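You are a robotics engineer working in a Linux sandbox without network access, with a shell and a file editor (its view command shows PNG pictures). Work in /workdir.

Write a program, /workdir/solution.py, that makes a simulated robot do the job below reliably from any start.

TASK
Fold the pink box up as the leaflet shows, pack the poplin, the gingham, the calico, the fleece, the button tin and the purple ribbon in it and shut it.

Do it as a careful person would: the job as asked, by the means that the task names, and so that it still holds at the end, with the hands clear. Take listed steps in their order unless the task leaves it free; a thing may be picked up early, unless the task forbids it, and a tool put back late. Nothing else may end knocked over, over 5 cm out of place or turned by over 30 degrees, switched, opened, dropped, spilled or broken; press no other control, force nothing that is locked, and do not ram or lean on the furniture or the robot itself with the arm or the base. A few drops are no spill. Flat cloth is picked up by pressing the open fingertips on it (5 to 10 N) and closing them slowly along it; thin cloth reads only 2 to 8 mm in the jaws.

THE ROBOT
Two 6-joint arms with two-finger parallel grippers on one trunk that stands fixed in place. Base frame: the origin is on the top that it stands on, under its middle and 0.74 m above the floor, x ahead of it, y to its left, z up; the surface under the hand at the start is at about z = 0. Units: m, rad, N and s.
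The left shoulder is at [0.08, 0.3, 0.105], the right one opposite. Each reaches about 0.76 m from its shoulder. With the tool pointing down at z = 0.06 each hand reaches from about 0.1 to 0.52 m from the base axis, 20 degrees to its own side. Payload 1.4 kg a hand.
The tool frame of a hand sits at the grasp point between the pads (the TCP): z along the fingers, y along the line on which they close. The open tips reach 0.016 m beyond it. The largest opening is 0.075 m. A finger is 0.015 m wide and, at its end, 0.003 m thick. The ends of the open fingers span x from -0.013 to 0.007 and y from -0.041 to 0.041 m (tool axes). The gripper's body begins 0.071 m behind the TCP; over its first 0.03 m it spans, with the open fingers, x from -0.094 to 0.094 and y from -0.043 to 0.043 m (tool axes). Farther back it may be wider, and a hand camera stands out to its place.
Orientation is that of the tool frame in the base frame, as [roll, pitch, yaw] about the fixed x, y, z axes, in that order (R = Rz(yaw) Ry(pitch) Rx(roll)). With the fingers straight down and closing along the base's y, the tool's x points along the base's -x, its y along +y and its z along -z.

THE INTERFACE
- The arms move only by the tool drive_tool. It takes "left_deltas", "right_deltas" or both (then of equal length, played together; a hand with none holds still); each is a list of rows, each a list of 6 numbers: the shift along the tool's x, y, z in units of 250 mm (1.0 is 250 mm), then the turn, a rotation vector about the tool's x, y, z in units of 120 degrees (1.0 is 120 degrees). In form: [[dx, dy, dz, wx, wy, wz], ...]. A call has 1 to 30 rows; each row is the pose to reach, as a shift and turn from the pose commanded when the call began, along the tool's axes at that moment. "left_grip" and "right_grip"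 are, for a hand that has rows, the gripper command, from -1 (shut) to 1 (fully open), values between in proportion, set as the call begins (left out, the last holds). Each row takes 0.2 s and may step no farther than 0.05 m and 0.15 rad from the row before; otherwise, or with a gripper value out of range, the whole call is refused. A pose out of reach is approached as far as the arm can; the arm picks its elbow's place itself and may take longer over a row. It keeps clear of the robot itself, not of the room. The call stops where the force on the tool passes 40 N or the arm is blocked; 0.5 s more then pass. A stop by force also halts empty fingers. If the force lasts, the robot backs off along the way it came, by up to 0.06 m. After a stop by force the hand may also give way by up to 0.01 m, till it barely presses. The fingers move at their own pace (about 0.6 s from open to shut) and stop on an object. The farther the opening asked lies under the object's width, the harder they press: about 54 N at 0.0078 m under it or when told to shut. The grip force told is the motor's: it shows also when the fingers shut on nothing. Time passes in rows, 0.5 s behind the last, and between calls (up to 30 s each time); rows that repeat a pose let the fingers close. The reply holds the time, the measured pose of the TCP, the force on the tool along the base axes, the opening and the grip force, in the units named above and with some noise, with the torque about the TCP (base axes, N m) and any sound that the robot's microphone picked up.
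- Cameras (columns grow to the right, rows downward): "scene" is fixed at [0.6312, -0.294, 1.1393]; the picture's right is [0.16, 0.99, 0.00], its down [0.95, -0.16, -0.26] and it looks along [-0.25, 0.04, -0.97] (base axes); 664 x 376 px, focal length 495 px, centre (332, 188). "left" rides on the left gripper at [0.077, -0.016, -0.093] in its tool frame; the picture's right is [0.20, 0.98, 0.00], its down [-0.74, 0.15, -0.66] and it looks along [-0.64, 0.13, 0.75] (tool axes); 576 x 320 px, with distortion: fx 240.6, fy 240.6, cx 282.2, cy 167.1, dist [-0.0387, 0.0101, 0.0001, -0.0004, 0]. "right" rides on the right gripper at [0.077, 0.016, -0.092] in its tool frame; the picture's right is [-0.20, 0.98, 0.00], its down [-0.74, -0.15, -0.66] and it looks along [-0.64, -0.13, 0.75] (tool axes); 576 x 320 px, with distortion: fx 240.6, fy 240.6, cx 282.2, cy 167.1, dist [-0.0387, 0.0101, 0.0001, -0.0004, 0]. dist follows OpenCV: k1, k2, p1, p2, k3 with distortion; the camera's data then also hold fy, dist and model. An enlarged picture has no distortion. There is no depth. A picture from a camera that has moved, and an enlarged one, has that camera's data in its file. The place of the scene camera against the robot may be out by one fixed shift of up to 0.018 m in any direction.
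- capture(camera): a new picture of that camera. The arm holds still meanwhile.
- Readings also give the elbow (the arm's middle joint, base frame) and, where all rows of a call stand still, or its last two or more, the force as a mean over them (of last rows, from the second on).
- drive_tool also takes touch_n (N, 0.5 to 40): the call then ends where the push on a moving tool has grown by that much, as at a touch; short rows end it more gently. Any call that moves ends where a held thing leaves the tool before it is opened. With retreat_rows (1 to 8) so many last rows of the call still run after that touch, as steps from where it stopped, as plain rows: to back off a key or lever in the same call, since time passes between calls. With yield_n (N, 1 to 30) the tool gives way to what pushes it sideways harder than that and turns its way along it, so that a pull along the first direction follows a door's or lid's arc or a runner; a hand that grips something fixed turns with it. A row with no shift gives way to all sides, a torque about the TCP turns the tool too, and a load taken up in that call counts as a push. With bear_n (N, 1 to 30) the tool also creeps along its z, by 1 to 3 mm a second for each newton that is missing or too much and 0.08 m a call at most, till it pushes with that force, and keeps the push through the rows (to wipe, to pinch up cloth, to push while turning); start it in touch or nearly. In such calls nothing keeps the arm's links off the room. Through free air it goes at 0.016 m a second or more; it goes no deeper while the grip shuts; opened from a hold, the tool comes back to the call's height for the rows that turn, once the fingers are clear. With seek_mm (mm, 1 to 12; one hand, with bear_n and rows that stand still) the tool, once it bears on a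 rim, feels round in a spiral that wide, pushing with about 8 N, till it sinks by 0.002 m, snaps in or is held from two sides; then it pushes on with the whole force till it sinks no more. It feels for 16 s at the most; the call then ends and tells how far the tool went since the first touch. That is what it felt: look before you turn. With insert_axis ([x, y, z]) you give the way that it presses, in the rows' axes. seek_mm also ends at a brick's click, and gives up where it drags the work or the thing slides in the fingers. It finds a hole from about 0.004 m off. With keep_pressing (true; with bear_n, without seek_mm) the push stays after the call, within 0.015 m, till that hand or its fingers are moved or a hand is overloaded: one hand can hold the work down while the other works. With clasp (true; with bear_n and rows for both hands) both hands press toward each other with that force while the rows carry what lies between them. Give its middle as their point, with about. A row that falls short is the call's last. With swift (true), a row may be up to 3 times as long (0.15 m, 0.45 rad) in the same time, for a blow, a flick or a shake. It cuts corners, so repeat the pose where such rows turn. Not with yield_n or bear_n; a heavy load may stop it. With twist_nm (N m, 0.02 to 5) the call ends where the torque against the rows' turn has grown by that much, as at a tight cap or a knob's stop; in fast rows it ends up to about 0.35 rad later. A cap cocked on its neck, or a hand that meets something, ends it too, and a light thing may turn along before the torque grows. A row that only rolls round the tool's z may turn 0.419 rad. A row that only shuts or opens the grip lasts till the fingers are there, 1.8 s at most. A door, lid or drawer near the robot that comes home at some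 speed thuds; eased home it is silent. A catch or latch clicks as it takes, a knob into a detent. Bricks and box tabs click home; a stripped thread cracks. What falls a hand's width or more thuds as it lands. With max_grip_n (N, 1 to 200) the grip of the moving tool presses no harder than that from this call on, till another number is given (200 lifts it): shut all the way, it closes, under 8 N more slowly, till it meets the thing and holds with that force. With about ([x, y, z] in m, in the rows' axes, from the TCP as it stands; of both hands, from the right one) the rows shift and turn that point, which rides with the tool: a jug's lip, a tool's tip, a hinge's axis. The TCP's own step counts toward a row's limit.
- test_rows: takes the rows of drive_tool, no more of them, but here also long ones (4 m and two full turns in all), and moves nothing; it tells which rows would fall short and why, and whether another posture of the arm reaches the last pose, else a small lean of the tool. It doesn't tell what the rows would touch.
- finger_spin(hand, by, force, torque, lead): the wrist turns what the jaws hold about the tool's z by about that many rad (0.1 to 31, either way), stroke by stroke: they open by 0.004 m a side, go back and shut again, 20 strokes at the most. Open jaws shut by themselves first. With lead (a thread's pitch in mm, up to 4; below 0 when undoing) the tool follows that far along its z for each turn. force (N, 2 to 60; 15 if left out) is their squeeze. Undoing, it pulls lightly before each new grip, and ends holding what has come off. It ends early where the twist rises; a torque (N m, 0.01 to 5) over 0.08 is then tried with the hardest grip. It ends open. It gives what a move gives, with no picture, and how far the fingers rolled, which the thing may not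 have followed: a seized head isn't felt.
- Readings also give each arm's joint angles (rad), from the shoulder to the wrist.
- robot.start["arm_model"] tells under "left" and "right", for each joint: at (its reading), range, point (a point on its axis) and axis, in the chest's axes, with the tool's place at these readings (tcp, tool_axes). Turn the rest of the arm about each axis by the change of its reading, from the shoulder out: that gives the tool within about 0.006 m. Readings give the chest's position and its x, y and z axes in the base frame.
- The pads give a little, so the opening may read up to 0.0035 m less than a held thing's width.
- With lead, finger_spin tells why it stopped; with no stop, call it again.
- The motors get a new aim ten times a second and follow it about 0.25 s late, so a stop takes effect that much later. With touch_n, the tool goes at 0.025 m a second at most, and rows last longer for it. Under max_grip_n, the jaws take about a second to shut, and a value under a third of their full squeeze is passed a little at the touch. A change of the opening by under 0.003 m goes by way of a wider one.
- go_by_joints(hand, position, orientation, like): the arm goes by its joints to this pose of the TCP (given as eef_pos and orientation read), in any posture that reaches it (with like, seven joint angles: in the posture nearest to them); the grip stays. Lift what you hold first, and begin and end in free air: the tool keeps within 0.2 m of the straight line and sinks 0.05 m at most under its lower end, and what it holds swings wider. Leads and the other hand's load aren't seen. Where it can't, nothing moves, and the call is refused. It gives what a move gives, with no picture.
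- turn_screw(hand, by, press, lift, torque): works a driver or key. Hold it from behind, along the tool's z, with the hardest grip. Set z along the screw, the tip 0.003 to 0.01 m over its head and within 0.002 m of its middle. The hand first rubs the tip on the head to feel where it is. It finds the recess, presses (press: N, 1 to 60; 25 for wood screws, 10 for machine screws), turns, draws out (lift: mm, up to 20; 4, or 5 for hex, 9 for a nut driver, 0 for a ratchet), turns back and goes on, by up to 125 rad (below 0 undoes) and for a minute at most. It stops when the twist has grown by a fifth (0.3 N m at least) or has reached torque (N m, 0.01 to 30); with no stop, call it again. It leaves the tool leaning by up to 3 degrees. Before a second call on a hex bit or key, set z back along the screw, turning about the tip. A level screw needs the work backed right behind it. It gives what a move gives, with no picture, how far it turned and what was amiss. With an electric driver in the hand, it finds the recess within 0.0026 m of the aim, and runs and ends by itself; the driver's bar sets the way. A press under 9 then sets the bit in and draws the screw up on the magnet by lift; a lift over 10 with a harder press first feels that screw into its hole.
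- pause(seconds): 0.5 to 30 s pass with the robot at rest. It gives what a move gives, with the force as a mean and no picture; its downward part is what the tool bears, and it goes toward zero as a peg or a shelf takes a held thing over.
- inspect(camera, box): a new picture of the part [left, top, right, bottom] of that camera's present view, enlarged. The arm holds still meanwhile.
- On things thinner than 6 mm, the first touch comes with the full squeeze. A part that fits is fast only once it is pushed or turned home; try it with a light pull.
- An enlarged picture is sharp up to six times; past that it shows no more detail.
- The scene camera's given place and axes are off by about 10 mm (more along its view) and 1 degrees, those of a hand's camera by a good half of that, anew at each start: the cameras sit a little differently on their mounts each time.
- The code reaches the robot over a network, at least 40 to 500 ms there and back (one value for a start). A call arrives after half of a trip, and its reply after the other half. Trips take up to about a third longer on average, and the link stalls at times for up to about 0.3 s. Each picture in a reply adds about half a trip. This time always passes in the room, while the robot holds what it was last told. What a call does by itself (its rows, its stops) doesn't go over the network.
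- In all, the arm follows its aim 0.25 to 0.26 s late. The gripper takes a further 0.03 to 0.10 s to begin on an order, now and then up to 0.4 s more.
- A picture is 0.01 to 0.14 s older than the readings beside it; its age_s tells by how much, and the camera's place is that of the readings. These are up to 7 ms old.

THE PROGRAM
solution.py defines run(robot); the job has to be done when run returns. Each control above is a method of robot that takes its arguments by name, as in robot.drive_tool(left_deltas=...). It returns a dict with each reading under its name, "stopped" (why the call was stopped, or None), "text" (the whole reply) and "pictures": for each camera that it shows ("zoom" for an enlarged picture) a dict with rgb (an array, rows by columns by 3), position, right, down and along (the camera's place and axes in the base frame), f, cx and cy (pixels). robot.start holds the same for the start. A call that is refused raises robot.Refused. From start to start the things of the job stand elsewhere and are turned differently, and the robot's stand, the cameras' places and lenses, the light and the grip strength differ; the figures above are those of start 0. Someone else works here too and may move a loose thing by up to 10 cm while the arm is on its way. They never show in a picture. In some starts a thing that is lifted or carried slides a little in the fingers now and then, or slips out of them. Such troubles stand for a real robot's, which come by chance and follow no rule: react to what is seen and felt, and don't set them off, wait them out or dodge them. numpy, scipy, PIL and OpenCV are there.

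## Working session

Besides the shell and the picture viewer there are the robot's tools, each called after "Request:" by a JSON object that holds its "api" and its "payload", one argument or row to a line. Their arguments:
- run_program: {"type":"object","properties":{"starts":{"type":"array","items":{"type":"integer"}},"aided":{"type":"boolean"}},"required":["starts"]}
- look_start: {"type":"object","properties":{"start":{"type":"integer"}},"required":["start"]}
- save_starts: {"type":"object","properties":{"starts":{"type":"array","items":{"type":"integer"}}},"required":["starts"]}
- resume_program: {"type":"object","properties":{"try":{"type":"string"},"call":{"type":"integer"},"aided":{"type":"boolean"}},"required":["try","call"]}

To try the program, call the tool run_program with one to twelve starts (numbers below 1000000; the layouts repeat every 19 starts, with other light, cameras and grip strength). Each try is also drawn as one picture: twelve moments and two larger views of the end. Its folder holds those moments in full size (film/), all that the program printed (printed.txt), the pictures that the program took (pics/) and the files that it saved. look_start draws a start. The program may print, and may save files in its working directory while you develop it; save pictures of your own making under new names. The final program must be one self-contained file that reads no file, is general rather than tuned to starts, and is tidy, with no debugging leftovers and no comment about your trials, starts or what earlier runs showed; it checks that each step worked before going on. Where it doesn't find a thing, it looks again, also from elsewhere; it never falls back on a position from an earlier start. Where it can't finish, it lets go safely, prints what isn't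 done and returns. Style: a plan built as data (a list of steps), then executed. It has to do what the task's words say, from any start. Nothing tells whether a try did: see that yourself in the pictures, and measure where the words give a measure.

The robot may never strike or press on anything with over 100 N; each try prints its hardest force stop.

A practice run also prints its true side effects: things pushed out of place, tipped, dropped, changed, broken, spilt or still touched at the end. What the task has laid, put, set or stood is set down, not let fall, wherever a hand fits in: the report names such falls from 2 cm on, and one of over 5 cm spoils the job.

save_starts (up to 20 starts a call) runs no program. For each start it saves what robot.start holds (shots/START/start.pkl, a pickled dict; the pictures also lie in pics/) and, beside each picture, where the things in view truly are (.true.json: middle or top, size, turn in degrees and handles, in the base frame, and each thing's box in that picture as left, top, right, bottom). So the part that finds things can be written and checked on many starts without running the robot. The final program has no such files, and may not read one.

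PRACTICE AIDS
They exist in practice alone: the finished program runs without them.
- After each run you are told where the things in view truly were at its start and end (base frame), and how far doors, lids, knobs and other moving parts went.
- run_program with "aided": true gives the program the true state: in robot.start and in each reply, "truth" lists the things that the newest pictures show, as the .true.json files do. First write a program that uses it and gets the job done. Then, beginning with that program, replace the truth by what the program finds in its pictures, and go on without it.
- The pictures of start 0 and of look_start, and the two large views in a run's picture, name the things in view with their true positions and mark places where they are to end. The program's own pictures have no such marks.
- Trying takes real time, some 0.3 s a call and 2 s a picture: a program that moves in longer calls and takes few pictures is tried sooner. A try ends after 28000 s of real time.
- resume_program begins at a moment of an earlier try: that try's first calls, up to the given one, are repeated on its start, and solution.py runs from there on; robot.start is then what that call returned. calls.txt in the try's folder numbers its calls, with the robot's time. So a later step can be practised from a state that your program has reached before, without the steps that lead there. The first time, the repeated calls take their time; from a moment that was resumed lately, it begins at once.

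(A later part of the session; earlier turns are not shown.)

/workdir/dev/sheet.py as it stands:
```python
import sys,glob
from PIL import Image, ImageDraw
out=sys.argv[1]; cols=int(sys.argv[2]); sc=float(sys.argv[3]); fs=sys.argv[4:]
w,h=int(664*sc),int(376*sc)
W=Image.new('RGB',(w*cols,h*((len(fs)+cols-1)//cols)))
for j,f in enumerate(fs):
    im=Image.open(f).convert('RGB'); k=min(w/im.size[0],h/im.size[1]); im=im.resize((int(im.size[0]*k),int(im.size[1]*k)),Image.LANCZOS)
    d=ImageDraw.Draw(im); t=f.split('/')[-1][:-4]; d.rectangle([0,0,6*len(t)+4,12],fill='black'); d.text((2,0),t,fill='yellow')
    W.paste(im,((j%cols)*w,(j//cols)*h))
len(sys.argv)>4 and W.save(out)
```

```bash
cd /workdir; grep 'STOP 298' runs/106_start206/log.txt; ls runs/106_start206 runs/106_start206/film; ls runs/106_start206/pics | sed -n 1,3p;  ls runs/106_start206/pics | grep '^29\|^30'; cat src/g_folding.py | sed -n 1,150p
```

```text
STOP 298 stopped in row 6 (right hand): the force on the tool passed its limit at 40 N (the readings are from after the stop); the commanded pose is now the me
runs/106_start206:
calls.txt
film
film.png
fit_0088.pkl
fit_0088_0.jpg
fit_0094.pkl
fit_0094_0.jpg
fit_0094_1.jpg
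fit_0100.pkl
fit_0100_0.jpg
fit_0100_1.jpg
fit_0104.pkl
fit_0104_0.jpg
fit_0104_1.jpg
fit_0111.pkl
fit_0111_0.jpg
fit_0111_1.jpg
fit_0115.pkl
fit_0115_0.jpg
fit_0115_1.jpg
fit_0121.pkl
fit_0121_0.jpg
fit_0121_1.jpg
fit_0125.pkl
fit_0125_0.jpg
fit_0125_1.jpg
fit_0136.pkl
fit_0136_0.jpg
fit_0136_1.jpg
fit_0141.pkl
fit_0141_0.jpg
fit_0141_1.jpg
fit_0152.pkl
fit_0152_0.jpg
fit_0152_1.jpg
fit_0157.pkl
fit_0157_0.jpg
fit_0157_1.jpg
fit_0167.pkl
fit_0167_0.jpg
fit_0167_1.jpg
fit_0171.pkl
fit_0171_0.jpg
fit_0171_1.jpg
fit_0182.pkl
fit_0182_0.jpg
fit_0182_1.jpg
fit_0187.pkl
fit_0187_0.jpg
fit_0187_1.jpg
fit_0198.pkl
fit_0198_0.jpg
fit_0198_1.jpg
fit_0203.pkl
fit_0203_0.jpg
fit_0203_1.jpg
fit_0213.pkl
fit_0213_0.jpg
fit_0213_1.jpg
fit_0217.pkl
fit_0217_0.jpg
fit_0217_1.jpg
fit_0228.pkl
fit_0228_0.jpg
fit_0228_1.jpg
fit_0233.pkl
fit_0233_0.jpg
fit_0233_1.jpg
fit_0245.pkl
fit_0245_0.jpg
fit_0245_1.jpg
fit_0250.pkl
fit_0250_0.jpg
fit_0250_1.jpg
fit_0262.pkl
fit_0262_0.jpg
fit_0262_1.jpg
fit_0267.pkl
fit_0267_0.jpg
fit_0267_1.jpg
fit_0278.pkl
fit_0278_0.jpg
fit_0278_1.jpg
fit_0283.pkl
fit_0283_0.jpg
fit_0283_1.jpg
fit_0293.pkl
fit_0293_0.jpg
fit_0293_1.jpg
fit_0297.pkl
fit_0297_0.jpg
fit_0297_1.jpg
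fit_0304.pkl
fit_0304_0.jpg
fit_0304_1.jpg
fit_0308.pkl
fit_0308_0.jpg
fit_0308_1.jpg
fit_0319.pkl
fit_0319_0.jpg
fit_0319_1.jpg
fit_0324.pkl
fit_0324_0.jpg
fit_0324_1.jpg
fit_0335.pkl
fit_0335_0.jpg
fit_0335_1.jpg
fit_0340.pkl
fit_0340_0.jpg
fit_0340_1.jpg
fit_0366.pkl
fit_0366_0.jpg
fit_0366_1.jpg
fit_0370.pkl
fit_0370_0.jpg
fit_0370_1.jpg
fit_0378.pkl
fit_0378_0.jpg
fit_0378_1.jpg
fit_0384.pkl
fit_0384_0.jpg
fit_0384_1.jpg
fit_0394.pkl
fit_0394_0.jpg
fit_0394_1.jpg
fit_0398.pkl
fit_0398_0.jpg
fit_0398_1.jpg
fit_0410.pkl
fit_0410_0.jpg
fit_0410_1.jpg
fit_0415.pkl
fit_0415_0.jpg
fit_0415_1.jpg
fit_0425.pkl
fit_0425_0.jpg
fit_0425_1.jpg
fit_0430.pkl
fit_0430_0.jpg
fit_0430_1.jpg
fit_0442.pkl
fit_0442_0.jpg
fit_0442_1.jpg
fit_0447.pkl
fit_0447_0.jpg
fit_0447_1.jpg
fit_0457.pkl
fit_0457_0.jpg
fit_0457_1.jpg
fit_0461.pkl
fit_0461_0.jpg
fit_0461_1.jpg
fit_0472.pkl
fit_0472_0.jpg
fit_0472_1.jpg
fit_0477.pkl
fit_0477_0.jpg
fit_0477_1.jpg
fit_0488.pkl
fit_0488_0.jpg
fit_0488_1.jpg
fit_0493.pkl
fit_0493_0.jpg
fit_0493_1.jpg
fit_0504.pkl
fit_0504_0.jpg
fit_0504_1.jpg
fit_0508.pkl
fit_0508_0.jpg
fit_0508_1.jpg
fit_0518.pkl
fit_0518_0.jpg
fit_0518_1.jpg
fit_0522.pkl
fit_0522_0.jpg
fit_0522_1.jpg
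fit_0533.pkl
fit_0533_0.jpg
fit_0533_1.jpg
fit_0540.pkl
fit_0540_0.jpg
fit_0540_1.jpg
fit_0553.pkl
fit_0553_0.jpg
fit_0553_1.jpg
fit_0577.pkl
fit_0577_0.jpg
fit_0577_1.jpg
fit_0598.pkl
fit_0598_0.jpg
fit_0598_1.jpg
fit_0620.pkl
fit_0620_0.jpg
fit_0620_1.jpg
fit_0640.pkl
fit_0640_0.jpg
fit_0640_1.jpg
fit_0655.pkl
fit_0655_0.jpg
fit_0655_1.jpg
fit_0666.pkl
fit_0666_0.jpg
fit_0666_1.jpg
fit_0677.pkl
fit_0677_0.jpg
fit_0677_1.jpg
fit_0696.pkl
fit_0696_0.jpg
fit_0696_1.jpg
fit_0715.pkl
fit_0715_0.jpg
fit_0715_1.jpg
fit_0736.pkl
fit_0736_0.jpg
fit_0736_1.jpg
fit_0747.pkl
fit_0747_0.jpg
fit_0747_1.jpg
fit_0764.pkl
fit_0764_0.jpg
fit_0764_1.jpg
fit_0768.pkl
fit_0768_0.jpg
fit_0768_1.jpg
fit_0773.pkl
fit_0773_0.jpg
fit_0773_1.jpg
fit_0783.pkl
fit_0783_0.jpg
fit_0783_1.jpg
fit_0799.pkl
fit_0799_0.jpg
fit_0799_1.jpg
fit_0805.pkl
fit_0805_0.jpg
fit_0805_1.jpg
fit_0823.pkl
fit_0823_0.jpg
fit_0823_1.jpg
log.txt
map_0089.png
pics
printed.txt
see_0559_but.pkl
see_0559_cal.pkl
see_0559_fle.pkl
see_0559_gin.pkl
see_0559_pop.pkl
see_0559_pur.pkl
see_0562_pop.pkl
see_0567_pop.pkl
see_0583_pop.pkl
see_0587_gin.pkl
see_0604_gin.pkl
see_0609_cal.pkl
see_0626_cal.pkl
see_0630_fle.pkl
see_0646_fle.pkl
see_0660_but.pkl
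see_0660_pur.pkl
see_0671_but.pkl
see_0671_pur.pkl
see_0682_but.pkl
see_0682_pur.pkl
see_0685_but.pkl
see_0702_but.pkl
see_0706_but.pkl
see_0721_but.pkl
see_0725_pur.pkl
see_0742_pur.pkl
see_0749_but.pkl
see_0752_but.pkl
solution.py
state_1015.3_0.2811.pkl
state_1084.4_0.3236.pkl
state_1124.4_0.3192.pkl
state_1165.6_0.3299.pkl
state_1199.2_0.3296.pkl
state_1355.0_0.2833.pkl
state_1389.9_0.3505.pkl
state_142.4_0.3102.pkl
state_1516.8_0.2822.pkl
state_1578.3_0.2744.pkl
state_213.2_0.3864.pkl
state_239.6_0.3898.pkl
state_295.6_0.3293.pkl
state_333.2_0.329.pkl
state_421.9_0.3231.pkl
state_461.7_0.3224.pkl
state_497.6_0.3275.pkl
state_576.7_0.3229.pkl
state_604.1_0.3254.pkl
state_668.9_0.3289.pkl
state_734.1_0.3252.pkl
state_800.4_0.3235.pkl
state_855.4_0.335.pkl
state_895.6_0.3366.pkl
state_970.4_0.2843.pkl
table_0089.pkl

runs/106_start206/film:
00_0s.png
01_203s.png
02_460s.png
03_652s.png
04_766s.png
05_901s.png
06_985s.png
07_1156s.png
08_1273s.png
09_1394s.png
10_1484s.png
11_1578s.png
000_left.json
000_left.png
000_right.json
290_right.json
290_right.png
291_scene.json
291_scene.png
295_right.json
295_right.png
296_scene.json
296_scene.png
307_right.json
307_right.png
308_scene.json
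308_scene.png
# ---------------------------------------------------------------- ways to move and fold the box
# Each planner yields the ways in which a hand could do a thing, the most wanted first.

MIDDLE_SPOTS, ANY_SPIN = mm((0, 50, 3), (0, -10, 3), (-50, 20, 3)), range(-90, 270, 45)
CORNER_SPOTS, LENGTHWISE = mm((-112, 184, 3), (112, 184, 3), (-118, -55, 3), (118, -55, 3)), (0, 180)
ROLLED = {"front wall": 90, "wall top": 85, "inner wall": 95}
UNROLLED = {"front wall": 52, "wall top": 57, "inner wall": 50}     # how the wall springs back if it does not lock
EASY = 0.08                                                         # rad between a joint and its end
LEANS = (0, 5, -5, 10, -10, 15, -15, 20, -20, 25, -25, 30, -30, 35, -35, 40, -40)


@dataclass
class Pinch:
    """Come with open jaws, shut them at work[0], do the work, dwell, come back, let go and leave."""
    approach: list
    work: list
    back: list
    retreat: list
    result: Box
    gap: float = 24
    dwell: float = 0

    def __iter__(self):
        return iter(self.approach + self.work + self.back)


@dataclass
class Strokes:
    """Poses that a hand takes one by one, each with an opening of the jaws."""
    steps: list

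    def __iter__(self):
        return (T for T, _ in self.steps)


def ease(arm, way):
    return min(arm.slack(T) for T in way)


def easiest(arm, ways):
    """The first way that the arm follows with ease, or else the one that suits it best."""
    best, most = None, 0.01
    for way in ways:
        slack = ease(arm, way)
        if slack > EASY:
            return way
        if slack > most:
            best, most = way, slack
    if best is None:
        raise Failed(f"the work is out of the {arm.side} arm's reach")
    return best


def set_by(angle):
    """Where a crease comes to rest after it has been bent to an angle."""
    return 0.7 * (angle - 24)


def moved_along(box, T, *shift):
    return pose(box.T[:3, :3] @ mm(*shift)) @ T


def on_panel(box, name, along, depth, lean, flip):
    """The hand with a panel between its pads, the tips depth mm from the crease and along mm along it."""
    panel = PANELS[name]
    R = axes_along(-panel.way, flip * panel.axis) @ rot(-Y * lean)
    return box.frames()[name] @ tip_at(panel.crease + (along * panel.axis + depth * panel.way) * MM, R)


def on_ear(box, name, height, lean, flip):
    """The hand from above with an upright ear between its pads, the tips height mm over the floor."""
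    ear = PANELS[name]
    side = PANELS[ear.parent]
    R = axes_along(-side.way - ear.way * np.tan(lean * DEG), -flip * ear.way)
    return box.frames()[name] @ tip_at(vec(side.crease[0], *ear.crease[1:]) + (side.way * height + ear.way * 37) * MM, R)


def swivel(box, spot, angle):
    """The flat blank's way as a spot of it is dragged round: friction makes it turn about a point beyond its middle."""
    lever = (spot - BALANCE) * LEVEL
    pivot = BALANCE - lever * (0.125 / norm(lever)) ** 2
    return [box.T @ turned(pivot, Z * a) for a in np.linspace(0, angle, 6)]


def slides(arm, way, spots, spins, force=8):
    """Press the open fingertips on a spot of the flat blank, and lead it along a way."""
    for spot, spin, lean in itertools.product(spots, spins, (0, 8)):
        poses = [T @ tip_at(spot, rot(Z * spin) @ DOWN @ rot(-Y * lean)) for T in way]
        poses = [between(poses[0], T, 1.2) for T in poses]      # the card trails behind the fingertips
        pulls = [0.45 * unit(B[:3, 3] - A[:3, 3]) for A, B in zip(poses, poses[1:])]
        yield ([raised(poses[0], height) for height in (40, 10, 5)]
               + [arm.pressing(poses[0], -Z * force * share) for share in (0, 0.5, 1)]
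               + [arm.pressing(T, (pull - Z) * force) for T, pull in zip(poses, pulls[:1] + pulls)]
               + [poses[-1], raised(poses[-1], 40)])


def side_lifts(arm, box, name, top=118):
    """Fork a flat side where it hangs over the table's edge, and bend it up."""
    s = PANELS[name].axis[1]
    for lean in range(10, 50, 2):
        def at(angle, depth, lift=1):
            return raised(on_panel(box.changed({name: angle}), name, -40 * s, depth, lean, s), lift)

        yield Pinch([at(40, 28, 30), at(40, 28, 0), at(40, 3, 0)], [at(a, 15) for a in np.linspace(40, top, 9)],
                    [at(a, 15) for a in np.linspace(top, 70, 5)], [at(70, 55)],
                    box.changed({name: set_by(top)}), gap=OPEN, dwell=3)


def carries(arm, box, way):
    """Take the box by a side wall, and lead it along a way just above the table."""
    lid, gap = box.rim(["lid", "flap", *WINGS]), 30 if box.angles["back wall"] < 10 else 24
    for lean, name, flip in itertools.product(LEANS, ("left side", "right side"), (1, -1)):
        held = box.changed({name: min(box.angles[name], 86)})

        def at(T, depth=16):
            return on_panel(held.at(T), name, 0, depth, lean, flip)

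        if min(hand_clearance(at(way[0], depth), lid, gap) for depth in (16, 38, 60)) > 5 * MM:
            yield Pinch([at(way[0], 60), at(way[0])], [at(way[0])] + [raised(at(T), 5) for T in way],
                        [at(way[-1])], [at(way[-1], 60)], box.at(way[-1]), gap=gap)


def side_folds(arm, box, name, top=152):
    """Fold a raised side far over, so that it springs back upright, with its ears a little splayed."""
    start = box.angles[name]
    result = box.changed({name: 88, **{ear: -16 for ear, panel in PANELS.items() if panel.parent == name}})
    for lean in LEANS:
        def at(angle, depth=19):
            return on_panel(box.changed({name: angle}), name, 0, depth, lean, PANELS[name].axis[1])

        yield Pinch([at(start, 55), at(start)], [arm.pressing(at(a), -Z) for a in np.linspace(start, top, 10)],
                    [at(a) for a in np.linspace(top, 92, 6)], [at(92, 55)], result, gap=30, dwell=15)


def ear_folds(arm, box, name, top=150):
    """Turn an ear far in: lifted over the edge of the wall under it, then pressing the box down so that it stays."""
    start, side = box.angles[name], PANELS[name].parent
    for lean, flip in ((0, 1), (15, -1), (10, -1), (10, 1), (-10, 1)):
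        def at(angle, height=15, lift=0):
            return on_ear(box.changed({name: angle, side: 87}).tipped(name, -lift), name, height, lean, flip)

        def bearing(angle):
            return arm.pressing(at(angle, lift=3), -Z * np.interp(angle, (30, 90), (0, 3)))

        yield Pinch([at(start, 55), at(start)], [at(start)] + [bearing(a) for a in np.linspace(start, top, 13)],
                    [bearing(a) for a in np.linspace(top, 98, 7)[1:]] + [at(95)], [at(95, 55)],
                    box.changed({name: 89}), gap=24 if start < 30 else 44, dwell=10)


def front_wall_bends(arm, box, top=62):
```

```bash
cd /workdir; cat src/b_arm.py
```

```text
# ---------------------------------------------------------------- the arms

UPPER, FORE, WRIST, TOOL = vec(0, 0, 0.264), vec(-0.06, 0, 0.245), vec(0, 0, 0.074), vec(0.044, 0, 0.1663)
JOINT_LOW = vec(-2.58, -1.53, 0.45, -1.53, -1.53, -2.05)
JOINT_HIGH = vec(2.58, 2.05, 3.05, 1.53, 1.53, 2.05)
STIFFNESS = vec(80, 80, 80, 10, 10, 10)             # N m / rad of the motors
FLEX = vec(0, 0.045, 0.03, 0.45, 0.6, 0) * DEG      # rad / N m that the readings don't show
DOWN = np.diag([-1.0, 1, -1])
TIP = mm(0, 0, 16)
OPEN = 75
POST = 0.06                                         # the radius of the trunk and of the arms' feet
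HAND_HULL = mm(*[(x, s * y, z) for s in (-1, 1) for x, y, z in
                 ((0, 41, 16), (94, 43, -70), (-94, 43, -50), (110, 20, -90), (0, 65, -55))])


def tip_at(point, R, tip=TIP):
    """The pose of the TCP that puts a point of the tool at a place."""
    return pose(point - R @ tip, R)


def hand_clearance(T, points, gap):
    """Roughly how far the nearest of the points is from a hand."""
    x, y, z = (apply(inv(T), points) / MM).T
    fingers = (z - 16, x - 7, 0.7 * (0.9 * z - 21 - x), -96 - x, abs(y) - gap / 2 - np.interp(z, (-50, -12, 16), (23, 6, 3)))
    wrist = (z + 88, abs(x) - 105, abs(y) - 45)
    return min(np.max(fingers, 0).min(), np.max(wrist, 0).min()) * MM


class Arm:
    """One arm's kinematics, with what the calibration finds out about it."""

    def __init__(self, side, start):
        self.side = side
        self.foot = vec(0.06, 0.3 if side == "left" else -0.3, 0.1049)
        self.read(start)
        self.command = self.reading
        self.nominal = np.eye(4), np.zeros(6), inv(self.reading) @ Picture(start["pictures"][side]).camera
        self.adopt(*self.nominal)

    def adopt(self, base, offset, mount):
        """From now on, reckon with this place of the arm, these errors of its readings and this place of its camera."""
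        self.base, self.offset, self.mount = base, offset, mount
        self.goal, self.bias = self.true_pose(self.solve(self.command)), np.zeros(6)

    def read(self, reply):
        get = lambda name: reply[f"{self.side}_{name}"]
        self.reading = pose(get("eef_pos"), Rotation.from_euler("xyz", get("orientation")).as_matrix())
        self.force = vec(*reply.get(f"{self.side}_mean force", get("force")))
        self.gap, self.squeeze = get("finger_gap") / MM, get("grasp_force")

    def chain(self, q):
        """A point on each joint's axis, these axes, and the pose of the TCP."""
        q = q / DEG
        swing = rot(Z * q[0])
        upper, fore, wrist = (swing @ rot(Y * a) for a in np.cumsum(q[1:4]))
        R = wrist @ rot(X * q[4]) @ rot(Z * q[5])
        points = np.cumsum([self.foot, 0.02 * swing[:, 0], upper @ UPPER, fore @ FORE, wrist @ WRIST, R @ TOOL], 0)
        return points, np.array([Z, *[swing[:, 1]] * 3, wrist[:, 0], R[:, 2]]), pose(points[5], R)

    def solve(self, T):
        """The joint angles for a pose as it is read; out of reach, the elbow goes past its range."""
        p = apply(T, -TOOL) - self.foot
        swing = np.arctan2(p[1], p[0])
        M = rot(-Z * swing / DEG) @ T[:3, :3]
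        pitch = (np.arctan2(M[0, 2], M[2, 2]) + 0.5) % (2 * np.pi) - 0.5
        r, z = np.hypot(p[0], p[1]) - 0.02 - WRIST[2] * np.sin(pitch), p[2] - WRIST[2] * np.cos(pitch)
        a, b = UPPER[2], np.hypot(FORE[0], FORE[2])
        bend = np.arccos(np.clip((r * r + z * z - a * a - b * b) / (2 * a * b), -1, 1))
        shoulder = np.arctan2(r, z) - np.arctan2(b * np.sin(bend), a + b * np.cos(bend))
        elbow = bend - np.arctan2(FORE[0], FORE[2])
        return vec(swing, shoulder, elbow, pitch - shoulder - elbow,
                   -np.arcsin(np.clip(M[1, 2], -1, 1)), np.arctan2(M[1, 0], M[1, 1]))

    def sag(self, q):
        """How far the links' weight bends each joint beyond its reading."""
        points, axes, T = self.chain(q)
        masses = vec(0, 1.4, 1.0, 0.45, 0.4, 0.7)
        centres = np.array([points[0], points[1:3].mean(0), points[2:4].mean(0), points[4],
                            apply(T, -TOOL[2] * Z), apply(T, vec(0.008, 0, -0.09))])
        beyond = lambda v: np.cumsum(v[::-1], 0)[::-1]
        levers = beyond(masses[:, None] * centres) - beyond(masses)[:, None] * points
        return FLEX * 9.81 * (axes[:, 1] * levers[:, 0] - axes[:, 0] * levers[:, 1])

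    def true_pose(self, q):
        return self.base @ self.chain(q + self.offset + self.sag(q))[2]

    def joints(self, T):
        """The joint readings at which the TCP truly stands at a pose."""
        q = self.solve(inv(self.base) @ T) - self.offset
        return q - self.sag(q)

    def reserve(self, T):
        """How far the joints are from their ends (rad) at a pose; below 0 it is out of reach."""
        q = self.joints(T)
        return min((q - JOINT_LOW).min(), (JOINT_HIGH - q).min())

    def slack(self, T):
        """The reserve, or less where the hand comes near the robot's own posts."""
        posts = norm((apply(T, HAND_HULL)[:, None] - [self.foot, 0 * self.foot]) * LEVEL).min() - POST
        return min(self.reserve(T), 5 * posts)

    def pressing(self, T, force, tip=TIP):
        """The pose to command so that the soft joints, held at T, push with that force."""
        q = self.joints(T)
        points, axes, tool = self.chain(q)
        return self.true_pose(q + np.cross(axes, apply(tool, tip) - points) @ force / STIFFNESS)

    @property
    def now(self):
        return self.true_pose(self.solve(self.reading))

    def lag(self, T):
        """From where the fingertips would be at a pose to where they are (mm)."""
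        return (apply(self.now, TIP) - apply(T, TIP)) / MM

    def correct(self, T, share):
        """From now on, command a share of what the joints lack of a pose on top."""
        self.bias = np.clip(self.bias + share * (self.joints(T) - self.joints(self.now)), -0.06, 0.06)

    def facing(self, point, lean=0, spin=0):
        """The hand's orientation over a point: down, but for a lean away from the shoulder."""
        out = unit((point - self.foot) * LEVEL)
        return axes_along(out * np.tan(lean * DEG) - Z, -out) @ rot(Z * spin)

    def within_reach(self, T):
        """The pose, leant outward about the fingertips as far as the arm needs it."""
        across = unit(np.cross(apply(T, -TOOL) - self.foot, Z))
        leant = (turned(apply(T, TIP), across * lean) @ T for lean in range(0, 70, 2))
        return next((P for P in leant if self.reserve(P) > 0.04), T)

    @property
    def parking(self):
        place = self.foot * LEVEL + rot(Z * (-45 if self.side == "right" else 10)) @ vec(0.35, 0, 0.12)
        return self.within_reach(pose(place, self.facing(place, 5)))

    @property
    def parked(self):
        return apart(self.goal, self.parking)[0] < 0.02

    def swing_to(self, start, end):
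        """A way between two poses along which all joints turn evenly."""
        a, b = self.joints(start), self.joints(end)
        count = int(np.abs(b - a).max() / 0.08) + 1
        return [self.true_pose(a + (b - a) * i / count) for i in range(1, count)] + [end]


class Body:
    """Moves the hands along true poses, and takes pictures."""

    def __init__(self, robot):
        self.robot = robot
        self.left, self.right = self.arms = Arm("left", robot.start), Arm("right", robot.start)
        self.clicks = 0
        self.scene_camera = Picture(robot.start["pictures"]["scene"]).camera

    def order(self, control, **arguments):
        try:
            reply = control(**arguments)
        except self.robot.Refused as refusal:
            raise Failed(f"the robot has refused a move ({refusal})") from refusal
        for arm in self.arms:
            arm.read(reply)
        self.clicks += reply["text"].count("click")
        return reply

    def wait(self, seconds):
        self.order(self.robot.pause, seconds=seconds)

    def move(self, arm, way, gap=None, **options):
        if gap is not None:
            options[f"{arm.side}_grip"] = float(2 * gap / OPEN - 1)
        self.move_together([arm], [[T] for T in way], **options)

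    def move_together(self, arms, way, step=40, turn=7.5, rest=0, **options):
        """The way lists a pose for each of the arms; a row takes at most step mm and turn degrees."""
        rows, last = [], [arm.goal for arm in arms]
        for poses in way:
            shift, angle = np.max([apart(A, B) for A, B in zip(last, poses)], 0)
            count = int(max(shift / (step * MM), angle / turn) * 0.999) + 1
            rows += [[between(A, B, (i + 1) / count) for A, B in zip(last, poses)] for i in range(count)]
            last = poses
        rows += [last] * rest
        for arm, poses in zip(arms, zip(*rows)):
            if min(arm.reserve(T) for T in poses) < min(0, arm.reserve(arm.goal)) - 0.02:
                raise Failed(f"a place is out of the {arm.side} arm's reach")
        for first in range(0, len(rows), 30):
            aims = []
            for arm, poses in zip(arms, zip(*rows[first:first + 30])):
                commands = [arm.chain(arm.joints(T) + arm.bias)[2] for T in poses]
                deltas = [inv(arm.command) @ T for T in commands]
                options[f"{arm.side}_deltas"] = [np.r_[T[:3, 3] / 0.25, rotvec(T[:3, :3]) / 120].tolist() for T in deltas]
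                aims.append((commands[-1], poses[-1]))
            reply = self.order(self.robot.drive_tool, **options)
            for arm, aim in zip(arms, aims):
                arm.command, arm.goal = aim
            if reply["stopped"] or "out of reach" in reply["text"]:
                for arm in self.arms if reply["stopped"] else arms:
                    arm.command, arm.goal, arm.bias = arm.reading, arm.now, np.zeros(6)
                if "left the tool" in reply["text"]:
                    raise Slipped("something has slipped from the jaws")
                raise Failed(f"a move was cut short ({reply['stopped'] or 'out of reach'})")

    def settle(self, arm, T, tolerance=1.5, tries=3):
        """Make up for the joints' friction till the fingertips are within so many mm of a pose."""
        for _ in range(tries):
            if norm(arm.lag(T)) > tolerance:
                arm.correct(T, 0.7)
                self.move(arm, [], rest=1)

    def relax(self, arm):
        if arm.bias.any():
            arm.goal, arm.bias = arm.true_pose(arm.joints(arm.goal) + arm.bias), np.zeros(6)

    def grip(self, arm, gap, **options):
        self.move(arm, [], gap=gap, rest=5, **options)

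    def brush(self, arm, T, gap, **options):
        """Move on to a pose even if card that lay between both pads leaves them on the way."""
        for opening in (gap, None, None):
            with contextlib.suppress(Slipped):
                return self.move(arm, [T], gap=opening, **options)

    def travel(self, arm, T, above, **options):
        """Go to a pose through the free air, the whole hand staying so many mm above the table."""
        self.relax(arm)
        if (apart(arm.goal, T) < vec(0.025, 15)).all():
            return self.move(arm, [T], **options)
        lifted = lambda P: arm.within_reach(raised(P, max(0, above - apply(P, HAND_HULL)[:, 2].min() / MM)))
        start, end = lifted(arm.goal), lifted(T)
        way = arm.swing_to(arm.goal, start) + [lifted(P) for P in arm.swing_to(start, end)] + arm.swing_to(end, T)
        self.move(arm, thin_out(arm.goal, way), **options)

    def picture(self, arm=None):
        name = arm.side if arm else "scene"
        if arm:
            self.wait(0.5)
        picture = Picture(self.robot.capture(camera=name)["pictures"][name])
        if arm:
            picture.joints = arm.solve(arm.reading)
        picture.camera = arm.now @ arm.mount if arm else self.scene_camera
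        return picture


def thin_out(start, way):
    """Leave out the poses of a way that one row can skip."""
    kept = [start]
    for T, following in zip(way, way[1:]):
        shift, angle = apart(kept[-1], following)
        if shift > 0.03 or angle > 7:
            kept.append(T)
    return kept[1:] + way[-1:]
```

```bash
cd /workdir; sed -n 150,246p src/g_folding.py; python3 dev/sheet.py /tmp/s.png 2 1 runs/106_start206/pics/295_right.png runs/106_start206/pics/296_scene.png runs/106_start206/pics/307_right.png runs/106_start206/pics/308_scene.png; grep -l 'STOP.*force' runs/*/log.txt | tail -20
```

```text
def front_wall_bends(arm, box, top=62):
    """Tip the box over its flat front wall, which then stands off the table."""
    def at(angle, height=12):
        held = box.changed({"left front ear": 90, "left side": 88}).tipped("front wall", angle)
        return on_ear(held, "left front ear", height, 10, -1)

    yield Pinch([at(0, 55), at(0)], [arm.pressing(at(a), -Z * min(3, a / 8)) for a in (0, 5, 25, 45, top)],
                [at(a) for a in (40, 25, 10, 0)], [at(0, 55)], box.changed({"front wall": set_by(top)}), dwell=12)


def front_wall_folds(arm, box, top=91):
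    start = box.angles["front wall"]
    for lean in (10, 15, 20):
        def at(angle, depth=27):
            return on_panel(box.changed({"front wall": angle}), "front wall", 0, depth, lean, -1)

        steep = at(max(start + 2, 29))[:3, :3]
        approach = [tip_at(apply(at(*place), TIP), steep) for place in ((start, 105), (start, 50), (start + 2, 27))]
        yield Pinch(approach, approach[-1:] + [arm.pressing(at(a), -Z * 1.5) for a in np.linspace(max(start, 40), top, 5)],
                    [at(a) for a in (80, 65, 52)], [at(52, 105)], box.changed({"front wall": set_by(top)}), dwell=20)


def wall_top_folds(arm, box, top=84):
    wall, start = box.angles["front wall"], box.angles["wall top"]

    def at(wall, angle, depth=2):
        return on_panel(box.changed({"front wall": wall, "wall top": angle}), "wall top", 0, depth, 10, -1)

    work = [arm.pressing(at(62, a), -Z * 3) for a in np.linspace(start, top, 4)[1:]]
    yield Pinch([at(wall, start, 60), at(wall, start)], [at(wall, start)] + work, [at(wall, top / 2)],
                [at(wall, top / 2, 60)], box.changed({"wall top": set_by(top)}), dwell=1)


def rolls(arm, box):
    """With the jaws astride the front wall, one finger pushes its end down into the tray and draws it near."""
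    def hand(angle):
        return on_panel(box.changed({"front wall": angle}), "front wall", 0, 0, 5, -1)[:3, :3]

    def push(wall, top, inner, slant, force, place, finger):
        frame = box.changed({"front wall": wall, "wall top": top, "inner wall": inner}).frames()["inner wall"]
        return arm.pressing(tip_at(apply(frame, place), hand(slant), finger), -force * Z, finger), 50

    def draw(y, z, gap, force):
        return arm.pressing(tip_at(apply(box.T, mm(0, y, z)), hand(90), mm(0, -gap / 2, 16)), -Z * force), gap

    wall, top = box.angles["front wall"], box.angles["wall top"]
    end, face = mm(0, -154, 0), mm(0, -144, 0)
    back, heel, tip = mm(0, -31, 6), mm(0, -28, 16), mm(0, -25, 16)
    over = [push(*row) for row in (
        (wall, top, 0, 130, 2, end, back), (wall - 2, 56, 3, 130, 3.5, end, back), (58, 68, 5, 130, 4.5, end, back),
        (78, 66, 5, 130, 4.5, end, back), (92, 66, 5, 120, 4.5, face, heel), (92, 76, 8, 110, 5, face, heel),
        (90, 90, 10, 95, 6, face, tip), (90, 90, 25, 90, 7, face, tip))]
    near = [draw(*row) for row in ((-40, 20, 38, 7), (-44, 17, 31, 7), (-50, 13, 23, 7), (-50, 10, 23, 0))]
    yield Strokes([(raised(over[0][0], 22), 50)] + over + near)


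def straddles(arm, box):
    """Come astride the rolled front wall from above."""
    for lean, flip in itertools.product(LEANS, (-1, 1)):
        T = moved_along(box, on_panel(box, "front wall", 0, 9, 5 + lean, flip), 0, 4, 0)
        yield Strokes([(raised(T, 50), 30), (T, 30)])


def presses(arm, point, force, jaws):
    """Come from above, and push down on a point with the fingertips, the jaws' line along a direction."""
    for lean, flip in itertools.product(LEANS, (1, -1)):
        T = tip_at(point, axes_along(-Z, flip * np.cross(jaws, Z)) @ rot(Y * lean), mm(-3, 0, 16))
        yield [raised(T, 30), arm.pressing(T, -Z * 2), arm.pressing(T, -Z * force), T, raised(T, 30)]


def back_wall_bends(arm, box, top=78):
    """Tip the tray over the flat back wall, which then stands off the table with the lid."""
    for flip in (-1, 1):
        def at(angle, depth=15):
            return on_panel(box.changed({"right side": 86}).tipped("back wall", angle), "right side", -20, depth, 15 * flip, flip)

        yield Pinch([at(0, 55), at(0)], [arm.pressing(at(a), -Z * min(2, a / 10)) for a in np.linspace(0, top, 14)],
                    [at(a) for a in np.linspace(top, 0, 14)], [at(0, 55)],
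                    box.changed({"back wall": set_by(top)}), gap=30, dwell=10)


def lid_edge_folds(arm, box, name, top, dwell):
    """Fold the flap, with the lid laid on the table for it, or a wing, where it is."""
    start, end = box.angles[name], set_by(top) + 2
    hand, lowered = (start, box.lid_angle) if name == "flap" else (max(start, 33), 0)
    for lean, flip in itertools.product(LEANS, (1, -1)):
        along = flip * np.interp(lean, (-35, -20, 20, 35), (38, 0, 0, -38))     # keeps a leaning hand off the walls

        def at(angle, t=0, depth=19):
            return on_panel(box.changed({name: angle}).tipped("back wall", lowered * min(t, 1)), name, along, depth, lean, flip)

        grasp = at(hand, 0, 19 - 31.5 * (1 - np.cos((hand - start) * DEG)))
        yield Pinch([at(hand, 0, 55), grasp], [grasp] + [at(hand + (top - hand) * t, 1.3 * t) for t in np.linspace(0, 1, 10)],
                    [at(top + (end - top) * min(1, 1.3 * t), 1 - t) for t in np.linspace(0, 1, 6)], [at(end, 0, 55)],
                    box.changed({name: set_by(top)}), gap=42, dwell=dwell)


runs/032_start15/log.txt
runs/042_start15/log.txt
runs/084_start11/log.txt
runs/084_start2/log.txt
runs/086_start45/log.txt
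runs/086_start50/log.txt
runs/095_start38/log.txt
runs/099_start41/log.txt
runs/100_start41/log.txt
runs/101_start108/log.txt
runs/101_start45/log.txt
runs/101_start47/log.txt
runs/106_start206/log.txt
```

View /tmp/s.png

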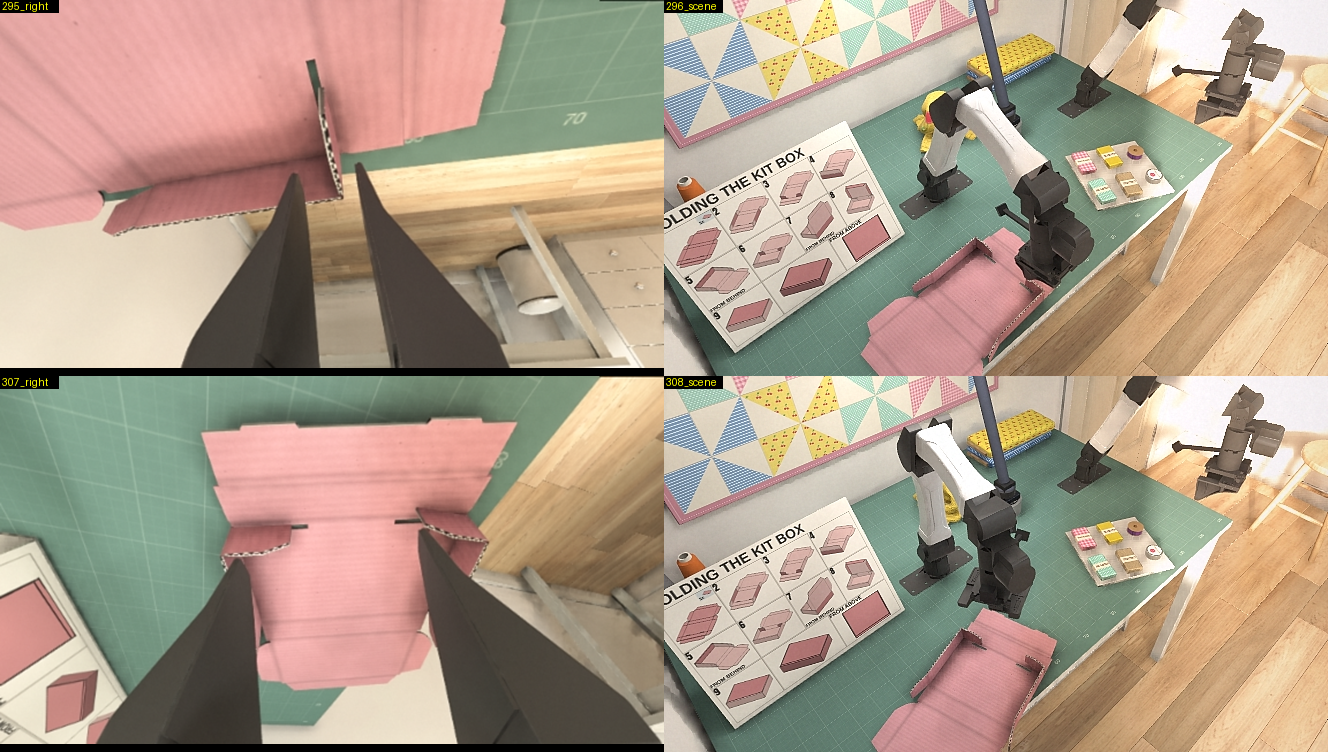

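```bash
cd /workdir; ls runs/106_start206/pics | grep '^31\|^32' | grep png; python3 dev/sheet.py /tmp/s.png 2 1 $(ls runs/106_start206/pics/31*.png runs/106_start206/pics/32*.png | head -6); for f in runs/101_start108 runs/101_start45 runs/101_start47 runs/100_start41 runs/095_start38 runs/086_start45 runs/086_start50; do echo $f; grep -B3 'STOP.*force' $f/log.txt | cut -c1-150; done
```

```text
312_right.png
313_scene.png
322_right.png
323_scene.png
326_right.png
327_scene.png
runs/101_start108
   . 407 brush r tip (2 -62 9) lag (-19 8 27) F (1 1 19) gap 8.8/33.1 T[350 -394 -175.0 0] LS88 RS88 LFE90 RFE90 FW90 WT74 IW107
   . 408 brush r tip (2 -62 9) lag (-19 8 27) F (1 1 19) gap 8.8/33.2 T[350 -394 -175.0 0] LS88 RS88 LFE90 RFE90 FW90 WT74 IW107
   . 409 brush r tip (2 -62 9) lag (-19 8 27) F (1 1 19) gap 8.8/33.2 T[350 -394 -175.0 0] LS88 RS88 LFE90 RFE90 FW90 WT74 IW107
STOP 410 stopped in row 2 (right hand): the force on the tool passed its limit at 40 N (the readings are from after the stop); the commanded pose is n
runs/101_start45
 fit 102 0.94 d8/0.8 E[228 -308 -158.0] | T[235 -301 -158.0 0]
  way slides right 3 0.11
  chk 106 0.92 d0/0.1 E[228 -309 -158.0] | T[235 -301 -158.0 0]
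STOP 107 stopped in row 6 (right hand): the force on the tool passed its limit at 40 N (the readings are from after the stop); the commanded pose is n
runs/101_start47
   . 378 brush r tip (-1 -61 10) lag (-10 4 33) F (0 -0 21) gap 8.7/36.8 T[373 -408 -172.0 0] LS89 RS89 LFE90 RFE90 FW90 WT73 IW107
   . 379 brush r tip (-1 -61 10) lag (-10 4 33) F (0 -0 21) gap 8.7/37.0 T[373 -408 -172.0 0] LS89 RS89 LFE90 RFE90 FW90 WT74 IW107
   . 380 brush r tip (-1 -61 10) lag (-10 4 33) F (0 0 20) gap 8.7/37.1 T[373 -408 -172.0 0] LS89 RS89 LFE90 RFE90 FW90 WT74 IW107
STOP 381 stopped in row 2 (right hand): the force on the tool passed its limit at 40 N (the readings are from after the stop); the commanded pose is n
runs/100_start41
   . 393 brush r tip (4 -59 8) lag (4 2 -2) F (1 0 -1) gap 14.4/1.2 T[355 -410 -174.0 2] LS88 RS89 LFE89 RFE89 FW67 WT18 IW19
   . 394 brush r tip (3 -59 9) lag (3 2 -1) F (0 0 -0) gap 2.1/50.0 T[356 -404 -173.0 2] LS88 RS89 LFE89 RFE89 FW87 WT-2 IW9 BW2
   . 395 brush r tip (3 -60 3) lag (-16 9 21) F (1 1 14) gap 2.1/49.8 T[356 -403 -173.0 0] LS88 RS89 LFE89 RFE89 FW89 WT-2 IW9
STOP 396 stopped in row 1 (right hand): the force on the tool passed its limit at 40 N (the readings are from after the stop); the commanded pose is n
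runs/095_start38
 fit 131 0.95 d3/0.4 E[475 -431 148.0] | T[472 -429 148.0 0]
  way slides right 3 0.30
  chk 135 0.92 d0/0.0 E[474 -431 148.0] | T[472 -429 148.0 0]
STOP 136 stopped in row 22 (right hand): the force on the tool passed its limit at 40 N (the readings are from after the stop); the commanded pose is 
runs/086_start45
   . 486 follow r tip (-1 -71 41) lag (-2 -6 29) F (1 -1 19) gap 14.0 T[362 -392 -174.0 1] LS90 RS92 LFE88 RFE103 FW64 WT64 IW58
   . 487 follow r tip (-2 -73 41) lag (-2 -5 29) F (0 -1 19) gap 10.7 T[362 -392 -174.0 2] LS90 RS91 LFE88 RFE98 FW63 WT66 IW56
   . 488 grip r tip (-2 -73 41) lag (-2 -5 28) F (1 -1 18) gap 10.6 T[362 -392 -174.0 1] LS90 RS91 LFE88 RFE88 FW61 WT66 IW56
STOP 489 stopped in row 6 (right hand): the force on the tool passed its limit at 40 N (the readings are from after the stop); the commanded pose is n
runs/086_start50
   . 338 roll r tip (2 -68 14) lag (2 0 -1) F (-2 0 0) gap 19.5 T[351 -394 -173.0 0] LS90 RS90 LFE90 RFE90 FW90 WT75 IW103
   . 339 grip r tip (2 -68 15) lag (2 -0 -1) F (0 -0 -0) gap 8.8 T[351 -393 -173.0 0] LS90 RS90 LFE90 RFE90 FW90 WT76 IW104
   . 340 roll r tip (2 -69 13) lag (-9 4 24) F (-1 0 17) gap 8.8 T[351 -393 -173.0 0] LS90 RS90 LFE90 RFE90 FW90 WT77 IW104
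STOP 341 stopped in row 1 (right hand): the force on the tool passed its limit at 40 N (the readings are from after the stop); the commanded pose is n
```

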